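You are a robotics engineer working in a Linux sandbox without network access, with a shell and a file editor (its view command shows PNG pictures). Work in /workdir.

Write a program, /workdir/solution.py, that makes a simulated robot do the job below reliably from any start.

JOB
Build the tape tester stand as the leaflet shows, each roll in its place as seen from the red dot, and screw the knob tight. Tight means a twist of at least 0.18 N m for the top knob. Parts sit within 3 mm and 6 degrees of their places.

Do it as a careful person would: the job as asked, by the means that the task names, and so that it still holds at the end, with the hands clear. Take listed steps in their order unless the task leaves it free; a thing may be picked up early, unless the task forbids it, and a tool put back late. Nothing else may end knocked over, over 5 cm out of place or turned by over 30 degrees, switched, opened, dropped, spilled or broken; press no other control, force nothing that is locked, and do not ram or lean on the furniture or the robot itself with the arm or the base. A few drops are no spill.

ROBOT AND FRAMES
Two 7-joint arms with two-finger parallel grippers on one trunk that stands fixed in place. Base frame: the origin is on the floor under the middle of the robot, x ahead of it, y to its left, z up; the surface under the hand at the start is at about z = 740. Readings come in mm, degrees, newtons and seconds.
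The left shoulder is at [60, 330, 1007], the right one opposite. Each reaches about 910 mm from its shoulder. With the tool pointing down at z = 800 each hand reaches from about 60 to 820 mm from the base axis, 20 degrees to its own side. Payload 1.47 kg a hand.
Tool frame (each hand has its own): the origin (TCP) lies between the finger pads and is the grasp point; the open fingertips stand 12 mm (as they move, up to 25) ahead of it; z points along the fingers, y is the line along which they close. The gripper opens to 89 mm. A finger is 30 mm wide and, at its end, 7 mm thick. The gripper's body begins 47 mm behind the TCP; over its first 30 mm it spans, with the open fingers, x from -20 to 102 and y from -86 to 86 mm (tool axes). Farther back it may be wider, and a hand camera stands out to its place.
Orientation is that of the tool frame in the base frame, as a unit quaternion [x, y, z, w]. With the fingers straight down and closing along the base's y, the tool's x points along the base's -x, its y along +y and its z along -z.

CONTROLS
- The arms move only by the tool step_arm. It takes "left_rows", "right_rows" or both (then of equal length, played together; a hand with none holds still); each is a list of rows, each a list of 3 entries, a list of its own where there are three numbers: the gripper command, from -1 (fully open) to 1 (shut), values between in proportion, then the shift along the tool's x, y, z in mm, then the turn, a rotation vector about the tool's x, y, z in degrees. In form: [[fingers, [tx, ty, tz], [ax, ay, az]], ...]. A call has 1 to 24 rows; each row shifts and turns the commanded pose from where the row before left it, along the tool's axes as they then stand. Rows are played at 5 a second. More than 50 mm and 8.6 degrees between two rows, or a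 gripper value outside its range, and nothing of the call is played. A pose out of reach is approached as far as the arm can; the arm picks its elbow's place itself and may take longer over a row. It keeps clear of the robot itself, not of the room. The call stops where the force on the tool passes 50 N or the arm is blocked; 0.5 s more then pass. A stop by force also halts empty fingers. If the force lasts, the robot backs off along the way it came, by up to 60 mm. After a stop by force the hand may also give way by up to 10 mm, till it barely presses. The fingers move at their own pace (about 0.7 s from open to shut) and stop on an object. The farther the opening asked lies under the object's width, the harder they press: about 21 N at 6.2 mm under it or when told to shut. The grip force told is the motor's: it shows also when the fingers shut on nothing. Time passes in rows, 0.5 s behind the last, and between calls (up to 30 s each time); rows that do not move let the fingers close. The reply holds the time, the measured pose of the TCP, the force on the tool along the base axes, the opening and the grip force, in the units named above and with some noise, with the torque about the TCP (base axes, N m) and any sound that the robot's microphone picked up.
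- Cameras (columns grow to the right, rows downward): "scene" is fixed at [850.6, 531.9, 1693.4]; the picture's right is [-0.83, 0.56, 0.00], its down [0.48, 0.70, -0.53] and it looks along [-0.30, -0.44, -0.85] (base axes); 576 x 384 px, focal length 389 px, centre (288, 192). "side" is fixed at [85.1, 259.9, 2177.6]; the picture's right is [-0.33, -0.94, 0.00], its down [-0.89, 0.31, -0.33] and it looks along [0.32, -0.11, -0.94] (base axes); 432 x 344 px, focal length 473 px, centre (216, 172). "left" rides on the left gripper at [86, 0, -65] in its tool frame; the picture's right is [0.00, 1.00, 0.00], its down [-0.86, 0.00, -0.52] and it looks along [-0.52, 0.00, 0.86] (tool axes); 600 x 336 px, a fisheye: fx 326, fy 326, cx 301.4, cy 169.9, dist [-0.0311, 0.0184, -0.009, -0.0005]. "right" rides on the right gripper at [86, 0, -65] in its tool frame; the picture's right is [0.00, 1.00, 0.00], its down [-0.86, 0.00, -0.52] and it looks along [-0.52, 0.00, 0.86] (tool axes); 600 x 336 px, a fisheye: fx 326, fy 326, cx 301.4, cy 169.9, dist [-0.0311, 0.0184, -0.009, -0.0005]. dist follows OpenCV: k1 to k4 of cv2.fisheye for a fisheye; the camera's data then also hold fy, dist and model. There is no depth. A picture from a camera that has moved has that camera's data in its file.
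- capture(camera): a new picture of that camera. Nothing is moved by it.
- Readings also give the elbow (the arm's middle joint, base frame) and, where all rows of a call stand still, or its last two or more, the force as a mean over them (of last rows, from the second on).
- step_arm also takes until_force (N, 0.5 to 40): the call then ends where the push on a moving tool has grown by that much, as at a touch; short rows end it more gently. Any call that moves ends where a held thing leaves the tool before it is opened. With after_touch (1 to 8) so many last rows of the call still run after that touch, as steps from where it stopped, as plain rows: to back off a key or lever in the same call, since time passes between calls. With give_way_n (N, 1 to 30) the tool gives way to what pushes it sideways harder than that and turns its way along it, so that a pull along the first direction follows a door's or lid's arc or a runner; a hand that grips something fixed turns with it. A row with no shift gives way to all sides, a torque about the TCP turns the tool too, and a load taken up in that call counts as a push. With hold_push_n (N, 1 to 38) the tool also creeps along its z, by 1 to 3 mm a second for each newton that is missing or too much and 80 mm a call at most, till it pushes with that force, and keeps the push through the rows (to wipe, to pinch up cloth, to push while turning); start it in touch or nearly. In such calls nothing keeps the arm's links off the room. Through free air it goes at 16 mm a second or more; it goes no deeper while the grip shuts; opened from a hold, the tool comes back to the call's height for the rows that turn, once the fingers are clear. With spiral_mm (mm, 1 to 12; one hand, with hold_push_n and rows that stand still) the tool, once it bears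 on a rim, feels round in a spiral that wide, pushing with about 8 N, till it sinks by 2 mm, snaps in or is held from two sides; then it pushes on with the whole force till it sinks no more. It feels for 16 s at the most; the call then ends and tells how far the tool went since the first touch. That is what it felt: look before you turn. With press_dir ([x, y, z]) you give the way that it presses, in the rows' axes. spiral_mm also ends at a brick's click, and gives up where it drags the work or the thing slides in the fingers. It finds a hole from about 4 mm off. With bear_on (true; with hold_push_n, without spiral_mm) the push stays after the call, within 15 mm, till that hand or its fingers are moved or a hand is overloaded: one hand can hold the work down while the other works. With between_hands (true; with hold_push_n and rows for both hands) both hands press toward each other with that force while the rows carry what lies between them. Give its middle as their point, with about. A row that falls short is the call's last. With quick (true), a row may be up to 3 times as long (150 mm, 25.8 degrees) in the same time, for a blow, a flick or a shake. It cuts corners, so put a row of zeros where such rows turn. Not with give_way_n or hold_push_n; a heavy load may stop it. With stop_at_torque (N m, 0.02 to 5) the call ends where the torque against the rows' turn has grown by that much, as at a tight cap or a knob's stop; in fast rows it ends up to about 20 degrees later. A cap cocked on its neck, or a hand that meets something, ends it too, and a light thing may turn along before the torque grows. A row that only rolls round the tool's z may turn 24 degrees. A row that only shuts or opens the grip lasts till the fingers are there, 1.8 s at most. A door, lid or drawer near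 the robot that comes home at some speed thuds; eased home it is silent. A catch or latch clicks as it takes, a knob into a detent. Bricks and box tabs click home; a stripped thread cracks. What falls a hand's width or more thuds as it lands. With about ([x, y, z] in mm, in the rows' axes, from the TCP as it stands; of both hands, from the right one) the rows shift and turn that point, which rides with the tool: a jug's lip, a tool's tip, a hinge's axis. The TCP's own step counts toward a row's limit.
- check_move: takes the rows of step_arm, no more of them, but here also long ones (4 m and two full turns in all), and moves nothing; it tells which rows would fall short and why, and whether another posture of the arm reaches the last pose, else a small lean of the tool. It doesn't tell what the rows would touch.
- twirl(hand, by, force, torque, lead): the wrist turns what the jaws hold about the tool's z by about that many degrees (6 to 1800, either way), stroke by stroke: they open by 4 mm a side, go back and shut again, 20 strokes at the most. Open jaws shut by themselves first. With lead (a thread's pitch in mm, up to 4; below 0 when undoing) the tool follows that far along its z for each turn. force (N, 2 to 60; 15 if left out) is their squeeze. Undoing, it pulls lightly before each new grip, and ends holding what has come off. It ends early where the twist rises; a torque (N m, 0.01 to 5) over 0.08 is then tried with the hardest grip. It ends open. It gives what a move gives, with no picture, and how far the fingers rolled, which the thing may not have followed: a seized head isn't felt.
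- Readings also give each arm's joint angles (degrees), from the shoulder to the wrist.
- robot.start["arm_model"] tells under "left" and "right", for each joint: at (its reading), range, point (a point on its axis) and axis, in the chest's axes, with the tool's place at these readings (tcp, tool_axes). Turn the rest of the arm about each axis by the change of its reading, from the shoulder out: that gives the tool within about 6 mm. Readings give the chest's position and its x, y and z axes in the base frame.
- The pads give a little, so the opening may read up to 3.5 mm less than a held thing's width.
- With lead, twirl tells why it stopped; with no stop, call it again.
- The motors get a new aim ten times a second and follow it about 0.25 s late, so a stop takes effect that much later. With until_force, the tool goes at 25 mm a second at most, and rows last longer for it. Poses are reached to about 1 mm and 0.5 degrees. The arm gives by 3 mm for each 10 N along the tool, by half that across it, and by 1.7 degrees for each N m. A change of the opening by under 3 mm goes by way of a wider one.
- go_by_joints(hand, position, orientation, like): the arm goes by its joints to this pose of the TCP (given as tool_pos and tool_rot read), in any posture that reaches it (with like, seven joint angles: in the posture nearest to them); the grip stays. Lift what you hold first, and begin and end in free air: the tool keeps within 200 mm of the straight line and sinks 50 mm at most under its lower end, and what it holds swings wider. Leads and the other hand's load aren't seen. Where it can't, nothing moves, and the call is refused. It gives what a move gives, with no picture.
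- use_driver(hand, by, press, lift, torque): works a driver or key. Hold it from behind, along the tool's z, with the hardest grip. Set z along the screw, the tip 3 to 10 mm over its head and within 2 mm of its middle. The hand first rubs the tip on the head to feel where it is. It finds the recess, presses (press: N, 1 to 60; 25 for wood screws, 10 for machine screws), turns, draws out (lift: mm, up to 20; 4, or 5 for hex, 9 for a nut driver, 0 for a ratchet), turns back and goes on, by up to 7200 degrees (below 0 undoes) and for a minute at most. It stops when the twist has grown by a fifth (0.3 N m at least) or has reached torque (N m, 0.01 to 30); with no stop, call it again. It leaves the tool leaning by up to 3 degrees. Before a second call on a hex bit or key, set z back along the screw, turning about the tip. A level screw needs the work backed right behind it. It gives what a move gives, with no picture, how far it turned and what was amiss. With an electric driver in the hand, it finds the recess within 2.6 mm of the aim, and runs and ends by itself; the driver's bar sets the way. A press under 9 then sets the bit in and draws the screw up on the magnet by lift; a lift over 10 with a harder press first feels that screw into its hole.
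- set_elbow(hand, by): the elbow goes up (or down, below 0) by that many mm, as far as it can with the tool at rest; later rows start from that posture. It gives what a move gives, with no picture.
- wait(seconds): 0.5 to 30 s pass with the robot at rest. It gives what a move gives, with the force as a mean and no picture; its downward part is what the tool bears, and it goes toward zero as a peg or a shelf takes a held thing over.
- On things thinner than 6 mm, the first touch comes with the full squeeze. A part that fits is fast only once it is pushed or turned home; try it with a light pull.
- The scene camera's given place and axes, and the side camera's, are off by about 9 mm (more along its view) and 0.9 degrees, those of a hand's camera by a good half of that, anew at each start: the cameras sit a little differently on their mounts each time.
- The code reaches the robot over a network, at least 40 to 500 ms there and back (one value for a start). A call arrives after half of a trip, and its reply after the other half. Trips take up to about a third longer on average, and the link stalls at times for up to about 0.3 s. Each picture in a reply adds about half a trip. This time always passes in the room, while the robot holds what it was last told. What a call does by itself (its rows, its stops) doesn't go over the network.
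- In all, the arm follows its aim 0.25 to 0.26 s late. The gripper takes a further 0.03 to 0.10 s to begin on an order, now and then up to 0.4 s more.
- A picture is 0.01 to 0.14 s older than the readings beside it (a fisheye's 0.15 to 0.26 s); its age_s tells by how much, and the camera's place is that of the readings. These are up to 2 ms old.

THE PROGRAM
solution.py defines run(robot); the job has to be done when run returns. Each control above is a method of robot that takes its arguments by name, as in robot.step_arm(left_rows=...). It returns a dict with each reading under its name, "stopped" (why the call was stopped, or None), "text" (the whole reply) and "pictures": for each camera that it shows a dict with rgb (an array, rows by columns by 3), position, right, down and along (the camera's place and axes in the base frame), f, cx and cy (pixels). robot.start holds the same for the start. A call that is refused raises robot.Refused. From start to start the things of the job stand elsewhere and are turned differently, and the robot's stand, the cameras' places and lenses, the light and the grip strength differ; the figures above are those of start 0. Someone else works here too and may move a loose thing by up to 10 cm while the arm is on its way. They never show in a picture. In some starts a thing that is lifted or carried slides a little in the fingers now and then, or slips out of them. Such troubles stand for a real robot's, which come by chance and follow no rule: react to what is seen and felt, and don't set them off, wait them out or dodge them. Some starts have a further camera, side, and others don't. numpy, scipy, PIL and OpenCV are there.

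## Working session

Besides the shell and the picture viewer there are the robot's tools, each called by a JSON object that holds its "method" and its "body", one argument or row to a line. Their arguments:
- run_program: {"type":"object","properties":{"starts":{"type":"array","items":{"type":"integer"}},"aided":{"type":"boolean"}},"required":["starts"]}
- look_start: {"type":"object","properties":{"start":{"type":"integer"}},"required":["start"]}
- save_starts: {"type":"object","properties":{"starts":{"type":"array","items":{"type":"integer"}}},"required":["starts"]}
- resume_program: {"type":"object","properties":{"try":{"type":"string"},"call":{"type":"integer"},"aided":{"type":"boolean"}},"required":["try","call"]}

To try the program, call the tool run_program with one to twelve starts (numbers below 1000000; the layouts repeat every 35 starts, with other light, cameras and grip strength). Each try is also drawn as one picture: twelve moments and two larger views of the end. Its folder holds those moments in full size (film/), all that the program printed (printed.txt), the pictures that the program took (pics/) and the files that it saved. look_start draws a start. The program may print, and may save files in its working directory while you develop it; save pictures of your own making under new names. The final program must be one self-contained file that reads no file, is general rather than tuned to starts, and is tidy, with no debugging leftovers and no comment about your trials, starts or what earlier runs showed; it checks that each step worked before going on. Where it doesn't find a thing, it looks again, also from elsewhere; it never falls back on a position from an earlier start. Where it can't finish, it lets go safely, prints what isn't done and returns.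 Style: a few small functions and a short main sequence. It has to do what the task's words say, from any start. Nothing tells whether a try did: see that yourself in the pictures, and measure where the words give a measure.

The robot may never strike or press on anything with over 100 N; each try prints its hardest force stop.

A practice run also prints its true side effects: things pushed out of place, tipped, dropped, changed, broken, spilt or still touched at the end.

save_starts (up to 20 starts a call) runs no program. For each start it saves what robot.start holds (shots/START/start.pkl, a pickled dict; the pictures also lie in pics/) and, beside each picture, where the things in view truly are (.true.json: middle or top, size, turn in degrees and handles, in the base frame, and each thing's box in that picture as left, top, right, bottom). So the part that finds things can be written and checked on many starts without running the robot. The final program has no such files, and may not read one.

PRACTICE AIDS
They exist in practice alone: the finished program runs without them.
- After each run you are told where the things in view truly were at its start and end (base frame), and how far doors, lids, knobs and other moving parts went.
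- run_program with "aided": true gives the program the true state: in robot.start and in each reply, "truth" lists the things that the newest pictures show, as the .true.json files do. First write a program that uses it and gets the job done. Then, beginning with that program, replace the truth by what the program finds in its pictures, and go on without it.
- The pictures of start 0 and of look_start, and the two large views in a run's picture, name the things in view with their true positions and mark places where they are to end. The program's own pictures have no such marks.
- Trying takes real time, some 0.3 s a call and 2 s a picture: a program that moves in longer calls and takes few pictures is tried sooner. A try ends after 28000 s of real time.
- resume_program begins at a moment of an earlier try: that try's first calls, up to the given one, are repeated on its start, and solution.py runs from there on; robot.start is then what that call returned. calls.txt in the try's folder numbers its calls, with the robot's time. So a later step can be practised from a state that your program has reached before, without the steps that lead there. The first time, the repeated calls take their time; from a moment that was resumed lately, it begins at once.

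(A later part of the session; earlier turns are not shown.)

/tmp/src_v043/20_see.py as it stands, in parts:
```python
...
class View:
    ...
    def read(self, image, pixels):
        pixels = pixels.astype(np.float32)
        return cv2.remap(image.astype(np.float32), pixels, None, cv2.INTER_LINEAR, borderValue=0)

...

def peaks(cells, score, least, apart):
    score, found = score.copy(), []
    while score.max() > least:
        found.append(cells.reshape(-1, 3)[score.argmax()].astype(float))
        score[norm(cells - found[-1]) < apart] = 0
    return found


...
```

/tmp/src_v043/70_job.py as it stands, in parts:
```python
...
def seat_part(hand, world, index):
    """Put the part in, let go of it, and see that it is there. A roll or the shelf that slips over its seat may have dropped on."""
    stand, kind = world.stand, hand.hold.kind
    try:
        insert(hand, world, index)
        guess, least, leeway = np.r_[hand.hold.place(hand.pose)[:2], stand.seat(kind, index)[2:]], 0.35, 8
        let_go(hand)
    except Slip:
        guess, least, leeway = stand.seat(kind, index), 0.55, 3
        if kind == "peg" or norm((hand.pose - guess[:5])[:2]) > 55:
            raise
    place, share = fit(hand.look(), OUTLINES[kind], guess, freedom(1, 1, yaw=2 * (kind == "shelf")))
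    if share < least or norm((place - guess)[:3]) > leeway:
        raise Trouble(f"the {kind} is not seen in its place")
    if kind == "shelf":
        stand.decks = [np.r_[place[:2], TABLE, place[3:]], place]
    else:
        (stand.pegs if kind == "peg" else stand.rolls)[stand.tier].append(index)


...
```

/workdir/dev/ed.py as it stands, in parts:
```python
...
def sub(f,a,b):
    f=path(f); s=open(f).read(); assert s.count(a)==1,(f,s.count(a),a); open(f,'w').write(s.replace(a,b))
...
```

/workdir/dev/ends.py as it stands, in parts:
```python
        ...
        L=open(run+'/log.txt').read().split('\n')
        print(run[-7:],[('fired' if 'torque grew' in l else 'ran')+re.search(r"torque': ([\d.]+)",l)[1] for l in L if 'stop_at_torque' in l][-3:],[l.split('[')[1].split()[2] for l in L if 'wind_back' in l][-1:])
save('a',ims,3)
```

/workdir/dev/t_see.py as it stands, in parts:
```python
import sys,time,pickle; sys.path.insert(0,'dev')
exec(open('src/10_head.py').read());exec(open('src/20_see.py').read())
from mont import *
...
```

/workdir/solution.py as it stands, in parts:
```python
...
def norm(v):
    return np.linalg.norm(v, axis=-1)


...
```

View /workdir/view/a.png

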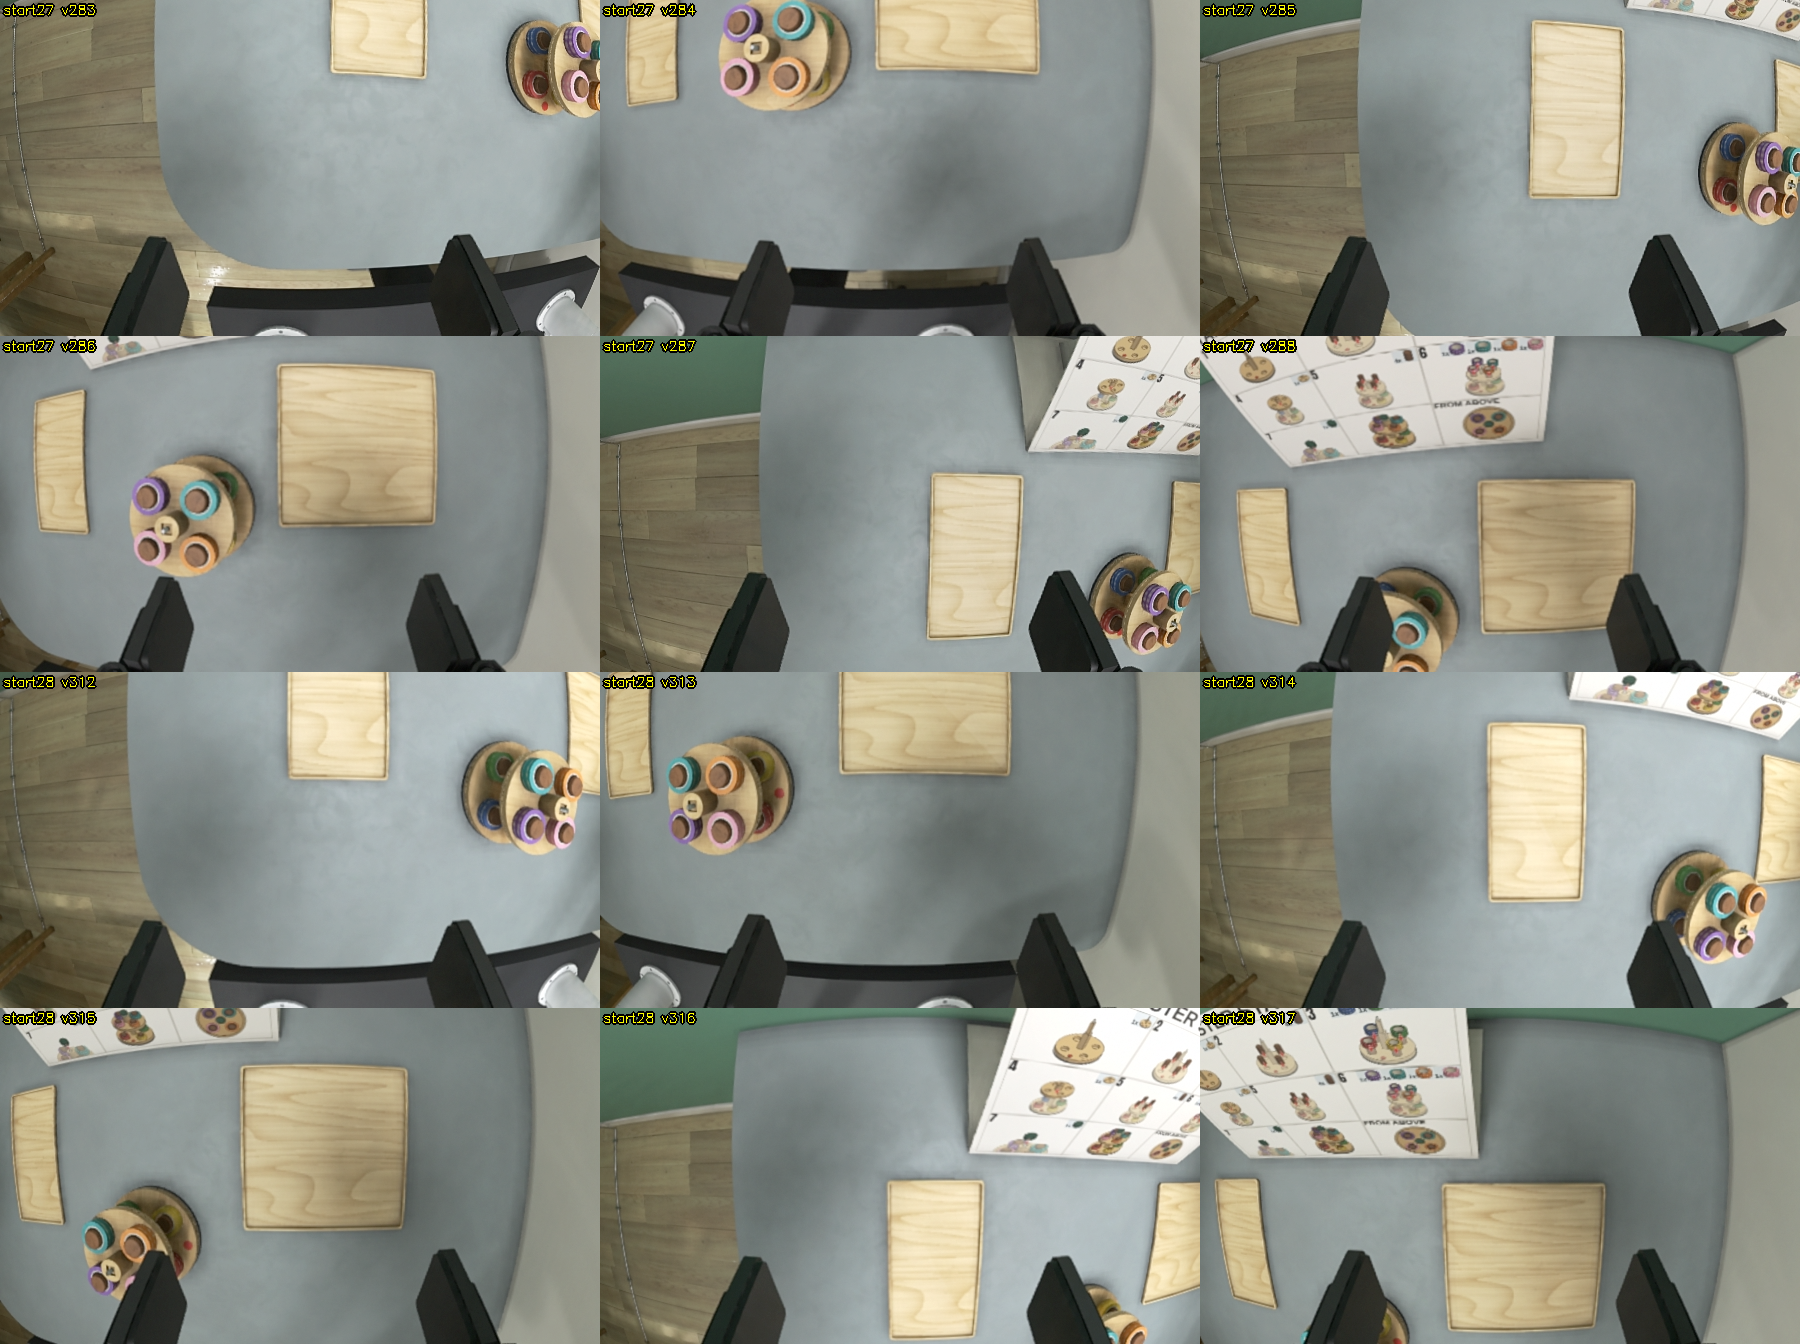

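```bash
cd /workdir && sed -n '/STEP knob 0 round 3/,$p' runs/043_start31/log.txt | grep -vE 'wait  at' | sed -n '22,200p' | cut -c1-215 | grep -E 'hold_push|wind_back|until|check_hold|line_up|TROUBLE' | sed "s/'hold_push_n'/hp/; s/'stop_at_torque'/sat/; s/np.float64//" | head -70
```

```text
#671 1340.3 r step {'until_force': 4} at [ 373.9 -208.2  818.7   19.7   -0.1] e [-1.3  0.6  1.1] w 49.0/0.0 F [0.2, 0.6, 0.3]  
#672 1342.7 r step {'until_force': 4} at [ 374.5 -209.8  777.7   19.8   -0.1] e [-0.7 -1.   0.1] w 49.0/0.1 F [0.8, -0.2, 0.2]  
   fit v125 check_hold [ 474.5  -25.3  947.    -0.     0.  -193.7] d [-0.11  0.1   0.2  -0.    0.01  0.  ] q 0.81
   fit v125 check_hold [ 473.1  -25.3  947.7   -0.2    1.5 -193.7] d [-1.55  0.08  0.93 -0.16  1.5   0.  ] q 0.81
#684 1362.3 r step {'until_force': 4} at [ 477.6  -25.3  938.1 -174.     0. ] e [-1.6 -0.  -0.6] w 31.5/22.0 F [-0.9, -0.2, -0.4]  
   fit v126 check_hold [ 476.8  -25.2  900.7   -0.     0.  -193.7] d [ 0.03  0.04 -0.1  -0.    0.01  0.  ] q 0.86
   fit v126 check_hold [ 475.8  -25.3  901.2   -0.2    1.5 -193.7] d [-1.03  0.01  0.35 -0.15  1.45  0.  ] q 0.88
   fit v126 line_up [478.5 -25.2 833.    0.    0.  239.6] d [ 0.31  0.01  0.    0.    0.   -0.15] q 0.43
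#687 1365.4 r step {'until_force': 4} at [ 479.3  -25.9  936.8 -174.     0. ] e [-1.2 -0.6 -0. ] w 31.5/21.9 F [-0.5, -0.4, -0.1]  
#688 1367.6 r step {'until_force': 2} at [ 479.   -25.   928.9 -174.     0.1] e [-0.5  0.3  7.1] w 31.5/21.6 F [-3.0, -1.5, 0.7] TOUCH 
#689 1373.2 r step {hp: 5, sat: 0.2} at [ 484.1  -23.4  929.3 -113.8   -0.5] e [5.1 1.6 0.4] w 31.5/21.6 F [5.0, 2.2, 4.4] T [0.04, -0.11, -0.02]  
#691 1376.7 r step {'until_force': 4} at [ 482.9  -24.4  929.9 -114.    -0.2] e [  3.9   0.6 -17.4] w 31.5/21.8 F [2.7, -0.1, -2.0] TOUCH 
   fit v127 wind_back [ 485.5  -23.8  890.5    0.     0.  -133.7] d [ 3.02  1.3  -1.64  0.    0.    0.  ] q 0.81
#698 1391.0 r step {hp: 4.260000000000001, sat: 0.15} at [ 485.1  -24.5  919.9 -114.4    0. ] e [-0.4 -0.7 -1.2] w 31.9/21.6 F [-0.8, -3.4, 3.1] T [-0.03, 0.01, 0.0]  
   fit v128 wind_back [ 485.2  -23.8  890.     0.     0.  -133.7] d [-0.27  0.   -0.47  0.    0.    0.  ] q 0.82
#705 1405.7 r step {hp: 4.24, sat: 0.15} at [ 485.3  -24.1  919.3 -114.4   -0. ] e [ 0.1 -0.3 -1.3] w 31.7/22.3 F [-2.4, -0.6, 2.9] T [-0.01, 0.07, 0.05]  
   fit v129 wind_back [ 485.2  -23.6  888.8    0.     0.  -133.7] d [ 0.04  0.15 -1.14  0.    0.    0.  ] q 0.80
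#712 1419.9 r step {hp: 4.46, sat: 0.15} at [ 485.5  -23.8  918.5 -114.3    0.1] e [ 0.3 -0.2 -0.9] w 31.5/22.1 F [0.2, -1.8, 3.2] T [-0.04, 0.06, 0.04]  
   fit v130 wind_back [ 485.4  -23.5  888.4    0.     0.  -133.7] d [ 0.15  0.14 -0.49  0.    0.    0.  ] q 0.82
#719 1434.1 r step {hp: 4.36, sat: 0.15} at [ 485.2  -24.6  917.3 -114.2   -0.1] e [-0.2 -1.1 -1.7] w 32.2/21.8 F [-0.7, -2.3, 4.4] T [-0.05, 0.08, 0.03]  
   fit v131 wind_back [ 485.5  -23.6  887.4    0.     0.  -133.7] d [ 0.12 -0.09 -0.95  0.    0.    0.  ] q 0.82
#726 1448.3 r step {hp: 4.36, sat: 0.15} at [ 485.4  -24.1  916.9 -114.1    0.2] e [-0.1 -0.5 -1.1] w 31.6/22.3 F [-2.2, -4.1, 3.0] T [0.02, 0.05, 0.02]  
   fit v132 wind_back [ 485.4  -23.5  886.5    0.     0.  -133.7] d [-0.15  0.12 -0.86  0.    0.    0.  ] q 0.85
#733 1462.5 r step {hp: 4.44, sat: 0.15} at [ 485.5  -23.7  916.4 -114.2    0.1] e [ 0.1 -0.2 -0.7] w 31.7/21.9 F [-2.6, -4.0, 3.6] T [-0.04, -0.01, 0.04]  
   fit v133 wind_back [ 485.6  -22.9  885.7    0.     0.  -133.7] d [ 0.3   0.52 -0.82  0.    0.    0.  ] q 0.80
#740 1474.8 r step {hp: 4.46, sat: 0.15} at [485.4 -22.  915.4  94.5   0.1] e [-0.2  0.9 -0.9] w 31.1/22.2 F [0.6, -1.0, 0.2] T [0.03, 0.03, -0.13] stopped in row 7 (right hand): the torque g
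   fit v134 wind_back [ 485.8  -24.   885.5    0.     0.  -133.7] d [ 0.12 -1.03 -0.23  0.    0.    0.  ] q 0.88
#747 1485.4 r step {hp: 7.072000000000001, sat: 0.24} at [486.4 -23.4 916.  176.2  -0. ] e [ 0.6  0.6 -0.1] w 31.7/21.9 F [0.6, 1.4, -0.4] T [0.02, -0.01, -0.09] stopped in row 6 (right hand)
   fit v135 wind_back [ 486.4  -23.2  885.3    0.     0.  -133.7] d [ 0.63  0.78 -0.23  0.    0.    0.  ] q 0.86
#754 1495.5 r step {hp: 6.912000000000001, sat: 0.32} at [488.1 -23.9 914.7 170.6  -0.2] e [ 1.7 -0.7 -1.2] w 31.7/21.9 F [0.9, -0.2, -0.2] T [-0.06, 0.02, -0.07] stopped in row 9 (right hand
   fit v136 wind_back [ 486.8  -23.5  884.9    0.     0.  -133.7] d [ 0.39 -0.29 -0.33  0.    0.    0.  ] q 0.80
```

```bash
cd /workdir && cat > /tmp/e.py <<'E'
exec(open('/workdir/dev/ed.py').read())
sub('src/70_job.py','''    """Put the part in, let go of it, and see that it is there. A roll or the shelf that slips over its seat may have dropped on."""''','''    """Put the part in, let go of it, and see that it is there.

    A roll or the shelf that slips out over its seat may have dropped onto it."""''')
sub('src/20_see.py','def peaks(cells, score, least, apart):','def peaks(cells, score, least, spacing):')
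sub('src/20_see.py','score[norm(cells - found[-1]) < apart] = 0','score[norm(cells - found[-1]) < spacing] = 0')
E
python /tmp/e.py; dev/build.sh; python -m pyflakes solution.py 2>&1 | head; awk '{ if (length($0)>130) print FILENAME": "FNR": "length($0) }' solution.py; grep -nE 'open\(|pickle|truth|print\(|start [0-9]|try [0-9]|trial|TODO|debug' solution.py
python - <<'E'
import ast,re
s=open('/workdir/solution.py').read(); t=ast.parse(s)
names=[n.name for n in ast.walk(t) if isinstance(n,(ast.FunctionDef,ast.ClassDef))]
names+=[x.id for n in t.body if isinstance(n,ast.Assign) for tg in n.targets for x in ast.walk(tg) if isinstance(x,ast.Name)]
names+=[a.asname or a.name for n in t.body if isinstance(n,(ast.Import,ast.ImportFrom)) for a in n.names]
print('unused:',[n for n in names if len(re.findall(r'\b'+re.escape(n)+r'\b',s))<2])
print('longest:',sorted([(n.end_lineno-n.lineno+1,n.name) for n in ast.walk(t) if isinstance(n,ast.FunctionDef)])[-6:])
E
cp solution.py dev/final_v044.txt; rm -rf /tmp/src_v044; cp -r src /tmp/src_v044
```

```text
1538 solution.py
python3.13: No module named pyflakes
solution.py: 868: 132
solution.py: 943: 135
solution.py: 1256: 135
solution.py: 1382: 132
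1503:            print(f"Setback: {trouble}.")
1532:        print("The stand is built and the knob is tight.")
1534:        print("Not done:", ", ".join(name for name, _ in todo))
unused: ['run']
longest: [(20, 'signs_of_things'), (22, 'choose'), (24, 'find_parts'), (27, 'line_up'), (28, 'pick'), (31, 'posture')]
```

{"method": "run_program", "body": {
  "starts": [80,81,82,83,84,85,86,87,88,89,90,91]
}}

```text
start 80: the program ran to its end; ended at 1371 s after 709 calls; force stops 0; side effects: none; picture: runs/044_start80/film.png
truly, at the start (base frame, mm): tester stand foot middle [536.0, -2.0, 817.0], turned -82.0 degrees; wooden peg middle [704.0, 417.0, 759.0], turned 88.0 degrees; red tester roll middle [726.0, -60.0, 750.0], turned 154.0 degrees; wooden peg middle [810.0, 292.0, 759.0], turned 162.0 degrees; yellow tester roll middle [459.0, -385.0, 750.0], turned -46.0 degrees; wooden peg middle [332.0, 248.0, 759.0], turned -89.0 degrees; green tester roll middle [601.0, -221.0, 754.0], turned -135.0 degrees; wooden peg middle [605.0, 417.0, 759.0], turned 108.0 degrees; blue tester roll middle [339.0, -90.0, 750.0], turned -39.0 degrees; round shelf middle [699.0, 142.0, 765.0], turned -90.0 degrees; wooden peg middle [450.0, 213.0, 759.0], turned 33.0 degrees; pink tester roll middle [568.0, -446.0, 750.0], turned 120.0 degrees; wooden peg middle [639.0, 246.0, 763.0], turned 36.0 degrees; orange tester roll middle [695.0, -230.0, 754.0], turned 2.0 degrees; wooden peg middle [583.0, 132.0, 759.0], turned 153.0 degrees; teal tester roll middle [705.0, -310.0, 754.0], turned -130.0 degrees
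truly, at the end (base frame, mm): tester stand foot middle [537.0, -1.0, 817.0], turned -82.0 degrees; wooden peg middle [507.0, -41.0, 773.0], turned 57.0 degrees; red tester roll middle [497.0, 29.0, 774.0], turned 131.0 degrees; wooden peg middle [568.0, 39.0, 773.0], turned 112.0 degrees; yellow tester roll middle [508.0, -40.0, 774.0], turned 103.0 degrees; wooden peg middle [572.0, -27.0, 858.0], turned -159.0 degrees; green tester roll middle [578.0, -30.0, 774.0], turned -81.0 degrees; wooden peg middle [497.0, 29.0, 773.0], turned 66.0 degrees; blue tester roll middle [568.0, 38.0, 774.0], turned -30.0 degrees; round shelf middle [537.0, -1.0, 859.0], turned -82.0 degrees; wooden peg middle [511.0, -35.0, 858.0], turned -9.0 degrees; pink tester roll middle [502.0, 26.0, 859.0], turned -40.0 degrees; wooden peg middle [502.0, 26.0, 858.0], turned 69.0 degrees; orange tester roll middle [511.0, -35.0, 859.0], turned 81.0 degrees; wooden peg middle [578.0, -31.0, 773.0], turned 22.0 degrees; teal tester roll middle [573.0, -28.0, 859.0], turned -101.0 degrees
Setback: the peg has left the fingers.
Setback: the blue is not where it was.
The stand is built and the knob is tight.

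start 81: the program ran to its end; ended at 1091 s after 625 calls; force stops 0; side effects: none; picture: runs/044_start81/film.png
truly, at the start (base frame, mm): tester stand foot middle [454.0, 12.0, 817.0], turned -65.0 degrees; wooden peg middle [534.0, 156.0, 759.0], turned -95.0 degrees; red tester roll middle [597.0, -240.0, 754.0], turned 21.0 degrees; wooden peg middle [566.0, 413.0, 759.0], turned -23.0 degrees; yellow tester roll middle [477.0, -394.0, 750.0], turned -151.0 degrees; wooden peg middle [365.0, 322.0, 759.0], turned -109.0 degrees; green tester roll middle [710.0, -11.0, 750.0], turned -57.0 degrees; wooden peg middle [669.0, 253.0, 763.0], turned 38.0 degrees; blue tester roll middle [730.0, -299.0, 754.0], turned 118.0 degrees; round shelf middle [690.0, 126.0, 765.0], turned -87.0 degrees; wooden peg middle [545.0, 206.0, 759.0], turned 48.0 degrees; pink tester roll middle [474.0, -287.0, 750.0], turned 110.0 degrees; wooden peg middle [401.0, 247.0, 759.0], turned 11.0 degrees; orange tester roll middle [687.0, -209.0, 754.0], turned -105.0 degrees; wooden peg middle [614.0, 281.0, 763.0], turned 157.0 degrees; teal tester roll middle [630.0, 10.0, 750.0], turned 76.0 degrees
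truly, at the end (base frame, mm): tester stand foot middle [455.0, 14.0, 817.0], turned -67.0 degrees; wooden peg middle [472.0, 55.0, 858.0], turned -121.0 degrees; red tester roll middle [408.0, 34.0, 774.0], turned 59.0 degrees; wooden peg middle [408.0, 33.0, 773.0], turned 34.0 degrees; yellow tester roll middle [436.0, -32.0, 774.0], turned 17.0 degrees; wooden peg middle [438.0, -26.0, 858.0], turned -124.0 degrees; green tester roll middle [503.0, -4.0, 774.0], turned 11.0 degrees; wooden peg middle [474.0, 61.0, 773.0], turned 26.0 degrees; blue tester roll middle [474.0, 61.0, 774.0], turned 86.0 degrees; round shelf middle [455.0, 14.0, 859.0], turned -68.0 degrees; wooden peg middle [415.0, 31.0, 858.0], turned -57.0 degrees; pink tester roll middle [416.0, 31.0, 859.0], turned 25.0 degrees; wooden peg middle [496.0, -3.0, 858.0], turned -34.0 degrees; orange tester roll middle [439.0, -25.0, 859.0], turned -90.0 degrees; wooden peg middle [436.0, -33.0, 773.0], turned -135.0 degrees; teal tester roll middle [496.0, -4.0, 859.0], turned 1.0 degrees
The stand is built and the knob is tight.

start 82: the program ran to its end; ended at 1224 s after 707 calls; force stops 0; side effects: none; picture: runs/044_start82/film.png
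truly, at the start (base frame, mm): tester stand foot middle [469.0, 187.0, 817.0], turned -126.0 degrees; wooden peg middle [653.0, 523.0, 759.0], turned 146.0 degrees; red tester roll middle [725.0, -195.0, 754.0], turned 46.0 degrees; wooden peg middle [376.0, 372.0, 759.0], turned -117.0 degrees; yellow tester roll middle [440.0, -107.0, 750.0], turned 80.0 degrees; wooden peg middle [680.0, 88.0, 759.0], turned 26.0 degrees; green tester roll middle [703.0, -79.0, 754.0], turned 82.0 degrees; wooden peg middle [578.0, 403.0, 763.0], turned -162.0 degrees; blue tester roll middle [575.0, -355.0, 750.0], turned 43.0 degrees; round shelf middle [697.0, 226.0, 765.0], turned -82.0 degrees; wooden peg middle [500.0, 550.0, 759.0], turned 62.0 degrees; pink tester roll middle [458.0, 25.0, 750.0], turned 65.0 degrees; wooden peg middle [633.0, 425.0, 763.0], turned -56.0 degrees; orange tester roll middle [534.0, 34.0, 750.0], turned -14.0 degrees; wooden peg middle [555.0, 542.0, 759.0], turned 31.0 degrees; teal tester roll middle [546.0, -217.0, 754.0], turned -93.0 degrees
truly, at the end (base frame, mm): tester stand foot middle [469.0, 187.0, 817.0], turned -126.0 degrees; wooden peg middle [519.0, 196.0, 773.0], turned 37.0 degrees; red tester roll middle [461.0, 238.0, 774.0], turned -14.0 degrees; wooden peg middle [475.0, 144.0, 858.0], turned 111.0 degrees; yellow tester roll middle [418.0, 179.0, 774.0], turned 111.0 degrees; wooden peg middle [477.0, 137.0, 773.0], turned 126.0 degrees; green tester roll middle [478.0, 137.0, 774.0], turned 172.0 degrees; wooden peg middle [462.0, 231.0, 858.0], turned 176.0 degrees; blue tester roll middle [519.0, 197.0, 774.0], turned -97.0 degrees; round shelf middle [469.0, 187.0, 859.0], turned -127.0 degrees; wooden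 peg middle [426.0, 181.0, 858.0], turned 89.0 degrees; pink tester roll middle [462.0, 232.0, 859.0], turned 73.0 degrees; wooden peg middle [418.0, 179.0, 773.0], turned -55.0 degrees; orange tester roll middle [426.0, 181.0, 859.0], turned -26.0 degrees; wooden peg middle [461.0, 237.0, 773.0], turned -8.0 degrees; teal tester roll middle [476.0, 144.0, 859.0], turned -75.0 degrees
Setback: the yellow is not where it was.
The stand is built and the knob is tight.

start 83: the program ran to its end; ended at 1271 s after 704 calls; force stops 0; side effects: none; picture: runs/044_start83/film.png
truly, at the start (base frame, mm): tester stand foot middle [546.0, 25.0, 817.0], turned -106.0 degrees; wooden peg middle [540.0, 316.0, 759.0], turned 165.0 degrees; red tester roll middle [517.0, -114.0, 750.0], turned -85.0 degrees; wooden peg middle [467.0, 193.0, 759.0], turned 50.0 degrees; yellow tester roll middle [728.0, -430.0, 750.0], turned 132.0 degrees; wooden peg middle [514.0, 415.0, 759.0], turned -58.0 degrees; green tester roll middle [631.0, -167.0, 754.0], turned 169.0 degrees; wooden peg middle [795.0, -20.0, 759.0], turned 13.0 degrees; blue tester roll middle [777.0, -320.0, 754.0], turned 56.0 degrees; round shelf middle [739.0, 115.0, 765.0], turned -86.0 degrees; wooden peg middle [846.0, 388.0, 759.0], turned -24.0 degrees; pink tester roll middle [501.0, -221.0, 750.0], turned -54.0 degrees; wooden peg middle [761.0, 416.0, 759.0], turned -157.0 degrees; orange tester roll middle [612.0, -242.0, 754.0], turned -49.0 degrees; wooden peg middle [538.0, 159.0, 759.0], turned -157.0 degrees; teal tester roll middle [752.0, -228.0, 754.0], turned -103.0 degrees
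truly, at the end (base frame, mm): tester stand foot middle [546.0, 25.0, 817.0], turned -106.0 degrees; wooden peg middle [525.0, 64.0, 858.0], turned 155.0 degrees; red tester roll middle [521.0, 70.0, 774.0], turned -76.0 degrees; wooden peg middle [508.0, 4.0, 858.0], turned 40.0 degrees; yellow tester roll middle [503.0, 0.0, 774.0], turned 103.0 degrees; wooden peg middle [568.0, -13.0, 858.0], turned -169.0 degrees; green tester roll middle [572.0, -20.0, 774.0], turned -171.0 degrees; wooden peg middle [502.0, 0.0, 773.0], turned 63.0 degrees; blue tester roll middle [589.0, 49.0, 774.0], turned 85.0 degrees; round shelf middle [546.0, 25.0, 859.0], turned -106.0 degrees; wooden peg middle [590.0, 50.0, 773.0], turned -125.0 degrees; pink tester roll middle [525.0, 64.0, 859.0], turned 107.0 degrees; wooden peg middle [571.0, -19.0, 773.0], turned -96.0 degrees; orange tester roll middle [509.0, 5.0, 859.0], turned 1.0 degrees; wooden peg middle [521.0, 70.0, 773.0], turned 173.0 degrees; teal tester roll middle [569.0, -12.0, 859.0], turned -122.0 degrees
Setback: the peg is not where it was.
Setback: the roll can't be placed as it is held.
The stand is built and the knob is tight.

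start 84: the program ran to its end; ended at 1263 s after 716 calls; force stops 0; side effects: none; picture: runs/044_start84/film.png
truly, at the start (base frame, mm): tester stand foot middle [505.0, -22.0, 817.0], turned 55.0 degrees; wooden peg middle [494.0, 179.0, 759.0], turned -3.0 degrees; red tester roll middle [761.0, -301.0, 754.0], turned 155.0 degrees; wooden peg middle [490.0, 123.0, 759.0], turned -91.0 degrees; yellow tester roll middle [525.0, -413.0, 750.0], turned 174.0 degrees; wooden peg middle [548.0, 339.0, 759.0], turned 154.0 degrees; green tester roll middle [668.0, -460.0, 750.0], turned 171.0 degrees; wooden peg middle [605.0, 363.0, 759.0], turned -153.0 degrees; blue tester roll middle [771.0, -376.0, 754.0], turned 165.0 degrees; round shelf middle [734.0, 87.0, 765.0], turned -88.0 degrees; wooden peg middle [660.0, 267.0, 763.0], turned -54.0 degrees; pink tester roll middle [458.0, -193.0, 750.0], turned -94.0 degrees; wooden peg middle [692.0, 362.0, 759.0], turned -13.0 degrees; orange tester roll middle [758.0, -211.0, 754.0], turned -150.0 degrees; wooden peg middle [762.0, 263.0, 763.0], turned -78.0 degrees; teal tester roll middle [631.0, -285.0, 754.0], turned 10.0 degrees
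truly, at the end (base frame, mm): tester stand foot middle [504.0, -22.0, 817.0], turned 56.0 degrees; wooden peg middle [548.0, -14.0, 858.0], turned 67.0 degrees; red tester roll middle [513.0, -73.0, 774.0], turned -103.0 degrees; wooden peg middle [462.0, -30.0, 858.0], turned -11.0 degrees; yellow tester roll middle [554.0, -12.0, 774.0], turned -76.0 degrees; wooden peg middle [496.0, 21.0, 858.0], turned 133.0 degrees; green tester roll middle [497.0, 27.0, 774.0], turned -179.0 degrees; wooden peg middle [513.0, -72.0, 773.0], turned -159.0 degrees; blue tester roll middle [456.0, -32.0, 774.0], turned -154.0 degrees; round shelf middle [505.0, -22.0, 859.0], turned -124.0 degrees; wooden peg middle [496.0, 28.0, 773.0], turned -113.0 degrees; pink tester roll middle [512.0, -64.0, 859.0], turned 45.0 degrees; wooden peg middle [513.0, -65.0, 858.0], turned -145.0 degrees; orange tester roll middle [549.0, -14.0, 859.0], turned 180.0 degrees; wooden peg middle [554.0, -12.0, 773.0], turned 132.0 degrees; teal tester roll middle [497.0, 22.0, 859.0], turned 149.0 degrees
Setback: the peg has left the fingers.
Setback: the shelf is not where it was.
The stand is built and the knob is tight.

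start 85: the program ran to its end; ended at 1174 s after 662 calls; force stops 0; side effects: none; picture: runs/044_start85/film.png
truly, at the start (base frame, mm): tester stand foot middle [405.0, 11.0, 817.0], turned 119.0 degrees; wooden peg middle [742.0, 307.0, 763.0], turned -78.0 degrees; red tester roll middle [377.0, -162.0, 750.0], turned 64.0 degrees; wooden peg middle [468.0, 225.0, 759.0], turned 24.0 degrees; yellow tester roll middle [725.0, -287.0, 754.0], turned 164.0 degrees; wooden peg middle [690.0, 334.0, 763.0], turned 58.0 degrees; green tester roll middle [570.0, -240.0, 754.0], turned 89.0 degrees; wooden peg middle [457.0, 343.0, 759.0], turned -106.0 degrees; blue tester roll middle [459.0, -369.0, 750.0], turned -100.0 degrees; round shelf middle [693.0, 131.0, 765.0], turned -88.0 degrees; wooden peg middle [642.0, 433.0, 759.0], turned 85.0 degrees; pink tester roll middle [638.0, -237.0, 754.0], turned -137.0 degrees; wooden peg middle [550.0, 106.0, 759.0], turned -43.0 degrees; orange tester roll middle [586.0, 12.0, 750.0], turned -117.0 degrees; wooden peg middle [742.0, 0.0, 759.0], turned 12.0 degrees; teal tester roll middle [670.0, 5.0, 750.0], turned 17.0 degrees
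truly, at the end (base frame, mm): tester stand foot middle [406.0, 10.0, 817.0], turned 118.0 degrees; wooden peg middle [395.0, -32.0, 858.0], turned -136.0 degrees; red tester roll middle [456.0, -3.0, 774.0], turned -136.0 degrees; wooden peg middle [365.0, 23.0, 858.0], turned -4.0 degrees; yellow tester roll middle [421.0, 58.0, 774.0], turned 94.0 degrees; wooden peg middle [448.0, -1.0, 858.0], turned -21.0 degrees; green tester roll middle [358.0, 26.0, 774.0], turned 129.0 degrees; wooden peg middle [418.0, 53.0, 858.0], turned -85.0 degrees; blue tester roll middle [392.0, -37.0, 774.0], turned 50.0 degrees; round shelf middle [406.0, 11.0, 859.0], turned -61.0 degrees; wooden peg middle [392.0, -38.0, 773.0], turned 76.0 degrees; pink tester roll middle [449.0, 0.0, 859.0], turned 155.0 degrees; wooden peg middle [456.0, -4.0, 773.0], turned 148.0 degrees; orange tester roll middle [419.0, 53.0, 859.0], turned -135.0 degrees; wooden peg middle [357.0, 25.0, 773.0], turned 62.0 degrees; teal tester roll middle [366.0, 23.0, 859.0], turned 10.0 degrees
The stand is built and the knob is tight.

start 86: the program ran to its end; ended at 1289 s after 638 calls; force stops 0; side effects: none; picture: runs/044_start86/film.png
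truly, at the start (base frame, mm): tester stand foot middle [508.0, -100.0, 817.0], turned -80.0 degrees; wooden peg middle [460.0, 75.0, 759.0], turned 74.0 degrees; red tester roll middle [685.0, -169.0, 750.0], turned -89.0 degrees; wooden peg middle [447.0, 132.0, 759.0], turned -23.0 degrees; yellow tester roll middle [350.0, -301.0, 750.0], turned -179.0 degrees; wooden peg middle [692.0, 176.0, 763.0], turned -143.0 degrees; green tester roll middle [471.0, -488.0, 750.0], turned 116.0 degrees; wooden peg middle [552.0, 279.0, 759.0], turned -124.0 degrees; blue tester roll middle [738.0, -93.0, 750.0], turned 90.0 degrees; round shelf middle [699.0, 25.0, 765.0], turned -90.0 degrees; wooden peg middle [863.0, 230.0, 759.0], turned -138.0 degrees; pink tester roll middle [571.0, -427.0, 754.0], turned -100.0 degrees; wooden peg middle [493.0, 26.0, 759.0], turned 89.0 degrees; orange tester roll middle [696.0, -407.0, 754.0], turned 84.0 degrees; wooden peg middle [725.0, 329.0, 759.0], turned 101.0 degrees; teal tester roll middle [617.0, -356.0, 754.0], turned 47.0 degrees
truly, at the end (base frame, mm): tester stand foot middle [507.0, -92.0, 817.0], turned -84.0 degrees; wooden peg middle [468.0, -60.0, 773.0], turned -11.0 degrees; red tester roll middle [469.0, -60.0, 774.0], turned -163.0 degrees; wooden peg middle [539.0, -53.0, 773.0], turned 173.0 degrees; yellow tester roll middle [476.0, -131.0, 774.0], turned 176.0 degrees; wooden peg middle [476.0, -132.0, 773.0], turned -97.0 degrees; green tester roll middle [547.0, -123.0, 774.0], turned -169.0 degrees; wooden peg middle [474.0, -64.0, 858.0], turned -57.0 degrees; blue tester roll middle [538.0, -53.0, 774.0], turned -4.0 degrees; round shelf middle [507.0, -92.0, 859.0], turned -84.0 degrees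; wooden peg middle [542.0, -120.0, 858.0], turned -173.0 degrees; pink tester roll middle [475.0, -63.0, 859.0], turned -53.0 degrees; wooden peg middle [480.0, -126.0, 858.0], turned 164.0 degrees; orange tester roll middle [481.0, -125.0, 859.0], turned 180.0 degrees; wooden peg middle [536.0, -58.0, 858.0], turned 17.0 degrees; teal tester roll middle [542.0, -121.0, 859.0], turned -17.0 degrees
The stand is built and the knob is tight.

start 87: the program ran to its end; ended at 1421 s after 650 calls; force stops 0; side effects: none; picture: runs/044_start87/film.png
truly, at the start (base frame, mm): tester stand foot middle [495.0, 164.0, 817.0], turned -148.0 degrees; wooden peg middle [508.0, 476.0, 759.0], turned 20.0 degrees; red tester roll middle [373.0, -24.0, 750.0], turned 121.0 degrees; wooden peg middle [600.0, 558.0, 759.0], turned -119.0 degrees; yellow tester roll middle [421.0, -200.0, 750.0], turned 115.0 degrees; wooden peg middle [491.0, 406.0, 759.0], turned 4.0 degrees; green tester roll middle [634.0, -61.0, 754.0], turned 60.0 degrees; wooden peg middle [684.0, 432.0, 763.0], turned 164.0 degrees; blue tester roll middle [708.0, -114.0, 754.0], turned 59.0 degrees; round shelf middle [693.0, 209.0, 765.0], turned 94.0 degrees; wooden peg middle [438.0, 313.0, 759.0], turned -145.0 degrees; pink tester roll middle [554.0, -174.0, 754.0], turned 77.0 degrees; wooden peg middle [662.0, 76.0, 759.0], turned -170.0 degrees; orange tester roll middle [498.0, -285.0, 750.0], turned 88.0 degrees; wooden peg middle [619.0, 406.0, 763.0], turned 138.0 degrees; teal tester roll middle [469.0, -11.0, 750.0], turned 179.0 degrees
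truly, at the end (base frame, mm): tester stand foot middle [495.0, 165.0, 817.0], turned -148.0 degrees; wooden peg middle [485.0, 122.0, 858.0], turned -10.0 degrees; red tester roll middle [507.0, 214.0, 774.0], turned 51.0 degrees; wooden peg middle [507.0, 214.0, 773.0], turned -159.0 degrees; yellow tester roll middle [447.0, 177.0, 774.0], turned 174.0 degrees; wooden peg middle [537.0, 155.0, 858.0], turned 23.0 degrees; green tester roll middle [484.0, 116.0, 774.0], turned 110.0 degrees; wooden peg middle [544.0, 153.0, 773.0], turned -36.0 degrees; blue tester roll middle [544.0, 154.0, 774.0], turned -162.0 degrees; round shelf middle [495.0, 164.0, 859.0], turned 122.0 degrees; wooden peg middle [452.0, 174.0, 858.0], turned -105.0 degrees; pink tester roll middle [504.0, 207.0, 859.0], turned -173.0 degrees; wooden peg middle [483.0, 115.0, 773.0], turned -139.0 degrees; orange tester roll middle [453.0, 174.0, 859.0], turned 38.0 degrees; wooden peg middle [446.0, 176.0, 773.0], turned 18.0 degrees; teal tester roll middle [486.0, 123.0, 859.0], turned -92.0 degrees
The stand is built and the knob is tight.

start 88: the program ran to its end; ended at 1177 s after 624 calls; force stops 0; side effects: none; picture: runs/044_start88/film.png
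truly, at the start (base frame, mm): tester stand foot middle [504.0, -31.0, 817.0], turned -95.0 degrees; wooden peg middle [388.0, 41.0, 759.0], turned -93.0 degrees; red tester roll middle [459.0, -186.0, 750.0], turned 16.0 degrees; wooden peg middle [581.0, 109.0, 759.0], turned -75.0 degrees; yellow tester roll middle [766.0, -338.0, 754.0], turned -70.0 degrees; wooden peg middle [597.0, 231.0, 763.0], turned -156.0 degrees; green tester roll middle [534.0, -175.0, 750.0], turned 107.0 degrees; wooden peg middle [672.0, 349.0, 759.0], turned -152.0 degrees; blue tester roll middle [552.0, -450.0, 750.0], turned 130.0 degrees; round shelf middle [741.0, 59.0, 765.0], turned -92.0 degrees; wooden peg middle [846.0, 289.0, 759.0], turned -116.0 degrees; pink tester roll middle [775.0, -212.0, 754.0], turned 45.0 degrees; wooden peg middle [459.0, 296.0, 759.0], turned 4.0 degrees; orange tester roll middle [737.0, -473.0, 750.0], turned 71.0 degrees; wooden peg middle [905.0, 140.0, 759.0], turned -114.0 degrees; teal tester roll middle [400.0, -323.0, 750.0], turned -60.0 degrees
truly, at the end (base frame, mm): tester stand foot middle [506.0, -30.0, 817.0], turned -96.0 degrees; wooden peg middle [474.0, 10.0, 773.0], turned -94.0 degrees; red tester roll middle [475.0, 10.0, 774.0], turned 46.0 degrees; wooden peg middle [545.0, 2.0, 773.0], turned 164.0 degrees; yellow tester roll middle [467.0, -61.0, 774.0], turned 39.0 degrees; wooden peg middle [538.0, -70.0, 773.0], turned -55.0 degrees; green tester roll middle [539.0, -71.0, 774.0], turned -135.0 degrees; wooden peg middle [540.0, -3.0, 858.0], turned -62.0 degrees; blue tester roll middle [546.0, 1.0, 774.0], turned 90.0 degrees; round shelf middle [506.0, -30.0, 859.0], turned -96.0 degrees; wooden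 peg middle [467.0, -62.0, 773.0], turned -117.0 degrees; pink tester roll middle [480.0, 4.0, 859.0], turned -15.0 degrees; wooden peg middle [473.0, -58.0, 858.0], turned -27.0 degrees; orange tester roll middle [474.0, -58.0, 859.0], turned 112.0 degrees; wooden peg middle [479.0, 3.0, 858.0], turned -173.0 degrees; teal tester roll middle [536.0, -64.0, 859.0], turned -150.0 degrees
The stand is built and the knob is tight.

start 89: the program ran to its end; ended at 1258 s after 705 calls; force stops 0; side effects: none; picture: runs/044_start89/film.png
truly, at the start (base frame, mm): tester stand foot middle [518.0, 21.0, 817.0], turned 81.0 degrees; wooden peg middle [665.0, 350.0, 759.0], turned -29.0 degrees; red tester roll middle [598.0, -327.0, 754.0], turned -120.0 degrees; wooden peg middle [508.0, 219.0, 759.0], turned -51.0 degrees; yellow tester roll middle [434.0, -317.0, 750.0], turned 106.0 degrees; wooden peg middle [781.0, -24.0, 759.0], turned -111.0 degrees; green tester roll middle [634.0, -193.0, 754.0], turned 60.0 degrees; wooden peg middle [774.0, 238.0, 763.0], turned 39.0 degrees; blue tester roll middle [738.0, -211.0, 754.0], turned -61.0 degrees; round shelf middle [705.0, 87.0, 765.0], turned -91.0 degrees; wooden peg middle [660.0, 424.0, 759.0], turned -137.0 degrees; pink tester roll middle [749.0, -290.0, 754.0], turned 98.0 degrees; wooden peg middle [684.0, 264.0, 763.0], turned -87.0 degrees; orange tester roll middle [676.0, -483.0, 750.0], turned 122.0 degrees; wooden peg middle [862.0, 178.0, 759.0], turned 69.0 degrees; teal tester roll middle [493.0, -157.0, 750.0], turned 22.0 degrees
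truly, at the end (base frame, mm): tester stand foot middle [519.0, 21.0, 817.0], turned 81.0 degrees; wooden peg middle [485.0, -5.0, 858.0], turned 39.0 degrees; red tester roll middle [550.0, -18.0, 774.0], turned -60.0 degrees; wooden peg middle [555.0, 47.0, 858.0], turned -102.0 degrees; yellow tester roll middle [560.0, 52.0, 774.0], turned -14.0 degrees; wooden peg middle [494.0, 56.0, 858.0], turned -88.0 degrees; green tester roll middle [491.0, 62.0, 774.0], turned -21.0 degrees; wooden peg middle [561.0, 51.0, 773.0], turned -61.0 degrees; blue tester roll middle [480.0, -9.0, 774.0], turned -61.0 degrees; round shelf middle [520.0, 21.0, 859.0], turned -99.0 degrees; wooden peg middle [479.0, -9.0, 773.0], turned -157.0 degrees; pink tester roll middle [547.0, -14.0, 859.0], turned 17.0 degrees; wooden peg middle [490.0, 62.0, 773.0], turned -137.0 degrees; orange tester roll middle [556.0, 48.0, 859.0], turned -169.0 degrees; wooden peg middle [546.0, -14.0, 858.0], turned 38.0 degrees; teal tester roll middle [494.0, 55.0, 859.0], turned 21.0 degrees
Setback: the peg is not where it was.
Setback: the stand is not in sight.
The stand is built and the knob is tight.

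start 90: the program ran to its end; ended at 1346 s after 647 calls; force stops 0; side effects: none; picture: runs/044_start90/film.png
truly, at the start (base frame, mm): tester stand foot middle [554.0, -12.0, 817.0], turned -90.0 degrees; wooden peg middle [741.0, 263.0, 763.0], turned -52.0 degrees; red tester roll middle [485.0, -432.0, 750.0], turned -135.0 degrees; wooden peg middle [654.0, 462.0, 759.0], turned -127.0 degrees; yellow tester roll middle [386.0, -155.0, 750.0], turned 59.0 degrees; wooden peg middle [354.0, 125.0, 759.0], turned -122.0 degrees; green tester roll middle [634.0, -161.0, 754.0], turned 60.0 degrees; wooden peg middle [449.0, 369.0, 759.0], turned -51.0 degrees; blue tester roll middle [716.0, -308.0, 754.0], turned 133.0 degrees; round shelf middle [686.0, 138.0, 765.0], turned -88.0 degrees; wooden peg middle [570.0, 443.0, 759.0], turned -45.0 degrees; pink tester roll middle [473.0, -356.0, 750.0], turned -69.0 degrees; wooden peg middle [813.0, 205.0, 759.0], turned 14.0 degrees; orange tester roll middle [584.0, -234.0, 754.0], turned 6.0 degrees; wooden peg middle [500.0, 181.0, 759.0], turned 127.0 degrees; teal tester roll middle [560.0, -161.0, 754.0], turned -90.0 degrees
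truly, at the end (base frame, mm): tester stand foot middle [553.0, -11.0, 817.0], turned -90.0 degrees; wooden peg middle [522.0, 19.0, 858.0], turned -83.0 degrees; red tester roll middle [519.0, 25.0, 774.0], turned -75.0 degrees; wooden peg middle [522.0, -42.0, 858.0], turned -148.0 degrees; yellow tester roll middle [517.0, -46.0, 774.0], turned 168.0 degrees; wooden peg middle [517.0, 25.0, 773.0], turned 140.0 degrees; green tester roll middle [588.0, -47.0, 774.0], turned 100.0 degrees; wooden peg middle [588.0, -48.0, 773.0], turned -31.0 degrees; blue tester roll middle [590.0, 25.0, 774.0], turned 62.0 degrees; round shelf middle [553.0, -12.0, 859.0], turned -90.0 degrees; wooden peg middle [584.0, -43.0, 858.0], turned -155.0 degrees; pink tester roll middle [522.0, 19.0, 859.0], turned 21.0 degrees; wooden peg middle [516.0, -47.0, 773.0], turned 24.0 degrees; orange tester roll middle [523.0, -42.0, 859.0], turned 114.0 degrees; wooden peg middle [589.0, 24.0, 773.0], turned -3.0 degrees; teal tester roll middle [583.0, -42.0, 859.0], turned -1.0 degrees
The stand is built and the knob is tight.

start 91: the program ran to its end; ended at 1096 s after 616 calls; force stops 0; side effects: none; picture: runs/044_start91/film.png
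truly, at the start (base frame, mm): tester stand foot middle [498.0, 10.0, 817.0], turned 102.0 degrees; wooden peg middle [660.0, 356.0, 759.0], turned 165.0 degrees; red tester roll middle [796.0, -352.0, 750.0], turned -157.0 degrees; wooden peg middle [504.0, 162.0, 759.0], turned -74.0 degrees; yellow tester roll middle [637.0, -242.0, 754.0], turned 95.0 degrees; wooden peg middle [593.0, 217.0, 763.0], turned -46.0 degrees; green tester roll middle [371.0, -195.0, 750.0], turned 87.0 degrees; wooden peg middle [666.0, 178.0, 763.0], turned -85.0 degrees; blue tester roll middle [689.0, -346.0, 754.0], turned -64.0 degrees; round shelf middle [681.0, 54.0, 765.0], turned -87.0 degrees; wooden peg middle [361.0, 83.0, 759.0], turned -159.0 degrees; pink tester roll middle [710.0, -466.0, 750.0], turned 159.0 degrees; wooden peg middle [404.0, 238.0, 759.0], turned -17.0 degrees; orange tester roll middle [457.0, -160.0, 750.0], turned 163.0 degrees; wooden peg middle [450.0, 401.0, 759.0], turned -131.0 degrees; teal tester roll middle [619.0, -135.0, 750.0], turned 15.0 degrees
truly, at the end (base frame, mm): tester stand foot middle [499.0, 11.0, 817.0], turned 102.0 degrees; wooden peg middle [472.0, -32.0, 773.0], turned 145.0 degrees; red tester roll middle [541.0, -16.0, 774.0], turned -57.0 degrees; wooden peg middle [536.0, -12.0, 858.0], turned -155.0 degrees; yellow tester roll middle [527.0, 53.0, 774.0], turned 45.0 degrees; wooden peg middle [526.0, 53.0, 773.0], turned -156.0 degrees; green tester roll middle [457.0, 38.0, 774.0], turned 117.0 degrees; wooden peg middle [475.0, -25.0, 858.0], turned -95.0 degrees; blue tester roll middle [472.0, -31.0, 774.0], turned 66.0 degrees; round shelf middle [499.0, 11.0, 859.0], turned -78.0 degrees; wooden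 peg middle [463.0, 35.0, 858.0], turned -179.0 degrees; pink tester roll middle [537.0, -13.0, 859.0], turned 109.0 degrees; wooden peg middle [523.0, 48.0, 858.0], turned 13.0 degrees; orange tester roll middle [523.0, 48.0, 859.0], turned -108.0 degrees; wooden peg middle [542.0, -17.0, 773.0], turned -1.0 degrees; teal tester roll middle [464.0, 35.0, 859.0], turned -75.0 degrees
The stand is built and the knob is tight.
```

```bash
cd /workdir
cat > /tmp/k.py <<'E'
import numpy as np
# foot x y yaw | shelf x y yaw | red yellow green blue | pink orange teal
T="""80 537 -1 -82 537 -1 -82 497 29 508 -40 578 -30 568 38 502 26 511 -35 573 -28
81 455 14 -67 455 14 -68 408 34 436 -32 503 -4 474 61 416 31 439 -25 496 -4
82 469 187 -126 469 187 -127 461 238 418 179 478 137 519 197 462 232 426 181 476 144
83 546 25 -106 546 25 -106 521 70 503 0 572 -20 589 49 525 64 509 5 569 -12
84 504 -22 56 505 -22 -124 513 -73 554 -12 497 27 456 -32 512 -64 549 -14 497 22
85 406 10 118 406 11 -61 456 -3 421 58 358 26 392 -37 449 0 419 53 366 23
86 507 -92 -84 507 -92 -84 469 -60 476 -131 547 -123 538 -53 475 -63 481 -125 542 -121
87 495 165 -148 495 164 122 507 214 447 177 484 116 544 154 504 207 453 174 486 123
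88 506 -30 -96 506 -30 -96 475 10 467 -61 539 -71 546 1 480 4 474 -58 536 -64
89 519 21 81 520 21 -99 550 -18 560 52 491 62 480 -9 547 -14 556 48 494 55
90 553 -11 -90 553 -12 -90 519 25 517 -46 588 -47 590 25 522 19 523 -42 583 -42
91 499 11 102 499 11 -78 541 -16 527 53 457 38 472 -31 537 -13 523 48 464 35"""
for l in T.split('\n'):
    s,*v=map(float,l.split()); f=np.array(v[:2]); R=np.reshape(v[6:],(-1,2))
    e=[np.linalg.norm(r-f-rho*np.array([np.cos(a),np.sin(a)])) for r,rho,j in zip(R,[50.8]*4+[43.75]*3,(3,0,1,2,3,0,1)) for a in [np.radians(v[2]-45+90*j)]]
    print(int(s),'worst roll %.1f mm'%max(e),'shelf turn',(v[5]-v[2]+45)%90-45)
E
python /tmp/k.py; cat dev/ends.py | head -20; python dev/ends.py 044
```

```text
80 worst roll 2.2 mm shelf turn 0.0
81 worst roll 1.7 mm shelf turn -1.0
82 worst roll 2.1 mm shelf turn -1.0
83 worst roll 2.2 mm shelf turn 0.0
84 worst roll 2.8 mm shelf turn 0.0
85 worst roll 3.0 mm shelf turn 1.0
86 worst roll 2.5 mm shelf turn 0.0
87 worst roll 1.6 mm shelf turn 0.0
88 worst roll 2.5 mm shelf turn 0.0
89 worst roll 2.4 mm shelf turn 0.0
90 worst roll 1.9 mm shelf turn 0.0
91 worst roll 1.7 mm shelf turn 0.0
exec(open('/workdir/dev/base.py').read())
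import json,os,re
ims=[]
for run in sorted(glob.glob(f'/workdir/runs/{sys.argv[1]}_*'),key=lambda r:int(r.split('start')[1])):
    ps=sorted(p for p in glob.glob(run+'/pics/*.png') if 'left' in p or 'right' in p)
    f=cv2.imread(sorted(glob.glob(run+'/film/*.png'))[-1])[...,::-1]
    hand=cv2.imread(ps[-1])[...,::-1] if ps else np.zeros((336,600,3),np.uint8)
    h=300; a=cv2.resize(f,(int(f.shape[1]*h/f.shape[0]),h),interpolation=cv2.INTER_AREA); b=cv2.resize(hand[:,150:450],(268,h))
    ims.append(label(np.hstack([a,b]),run.split('_')[-1]))
    if os.path.exists(run+'/log.txt'):
        L=open(run+'/log.txt').read().split('\n')
        print(run[-7:],[('fired' if 'torque grew' in l else 'ran')+re.search(r"torque': ([\d.]+)",l)[1] for l in L if 'stop_at_torque' in l][-3:],[l.split('[')[1].split()[2] for l in L if 'wind_back' in l][-1:])
save('a',ims,3)
```

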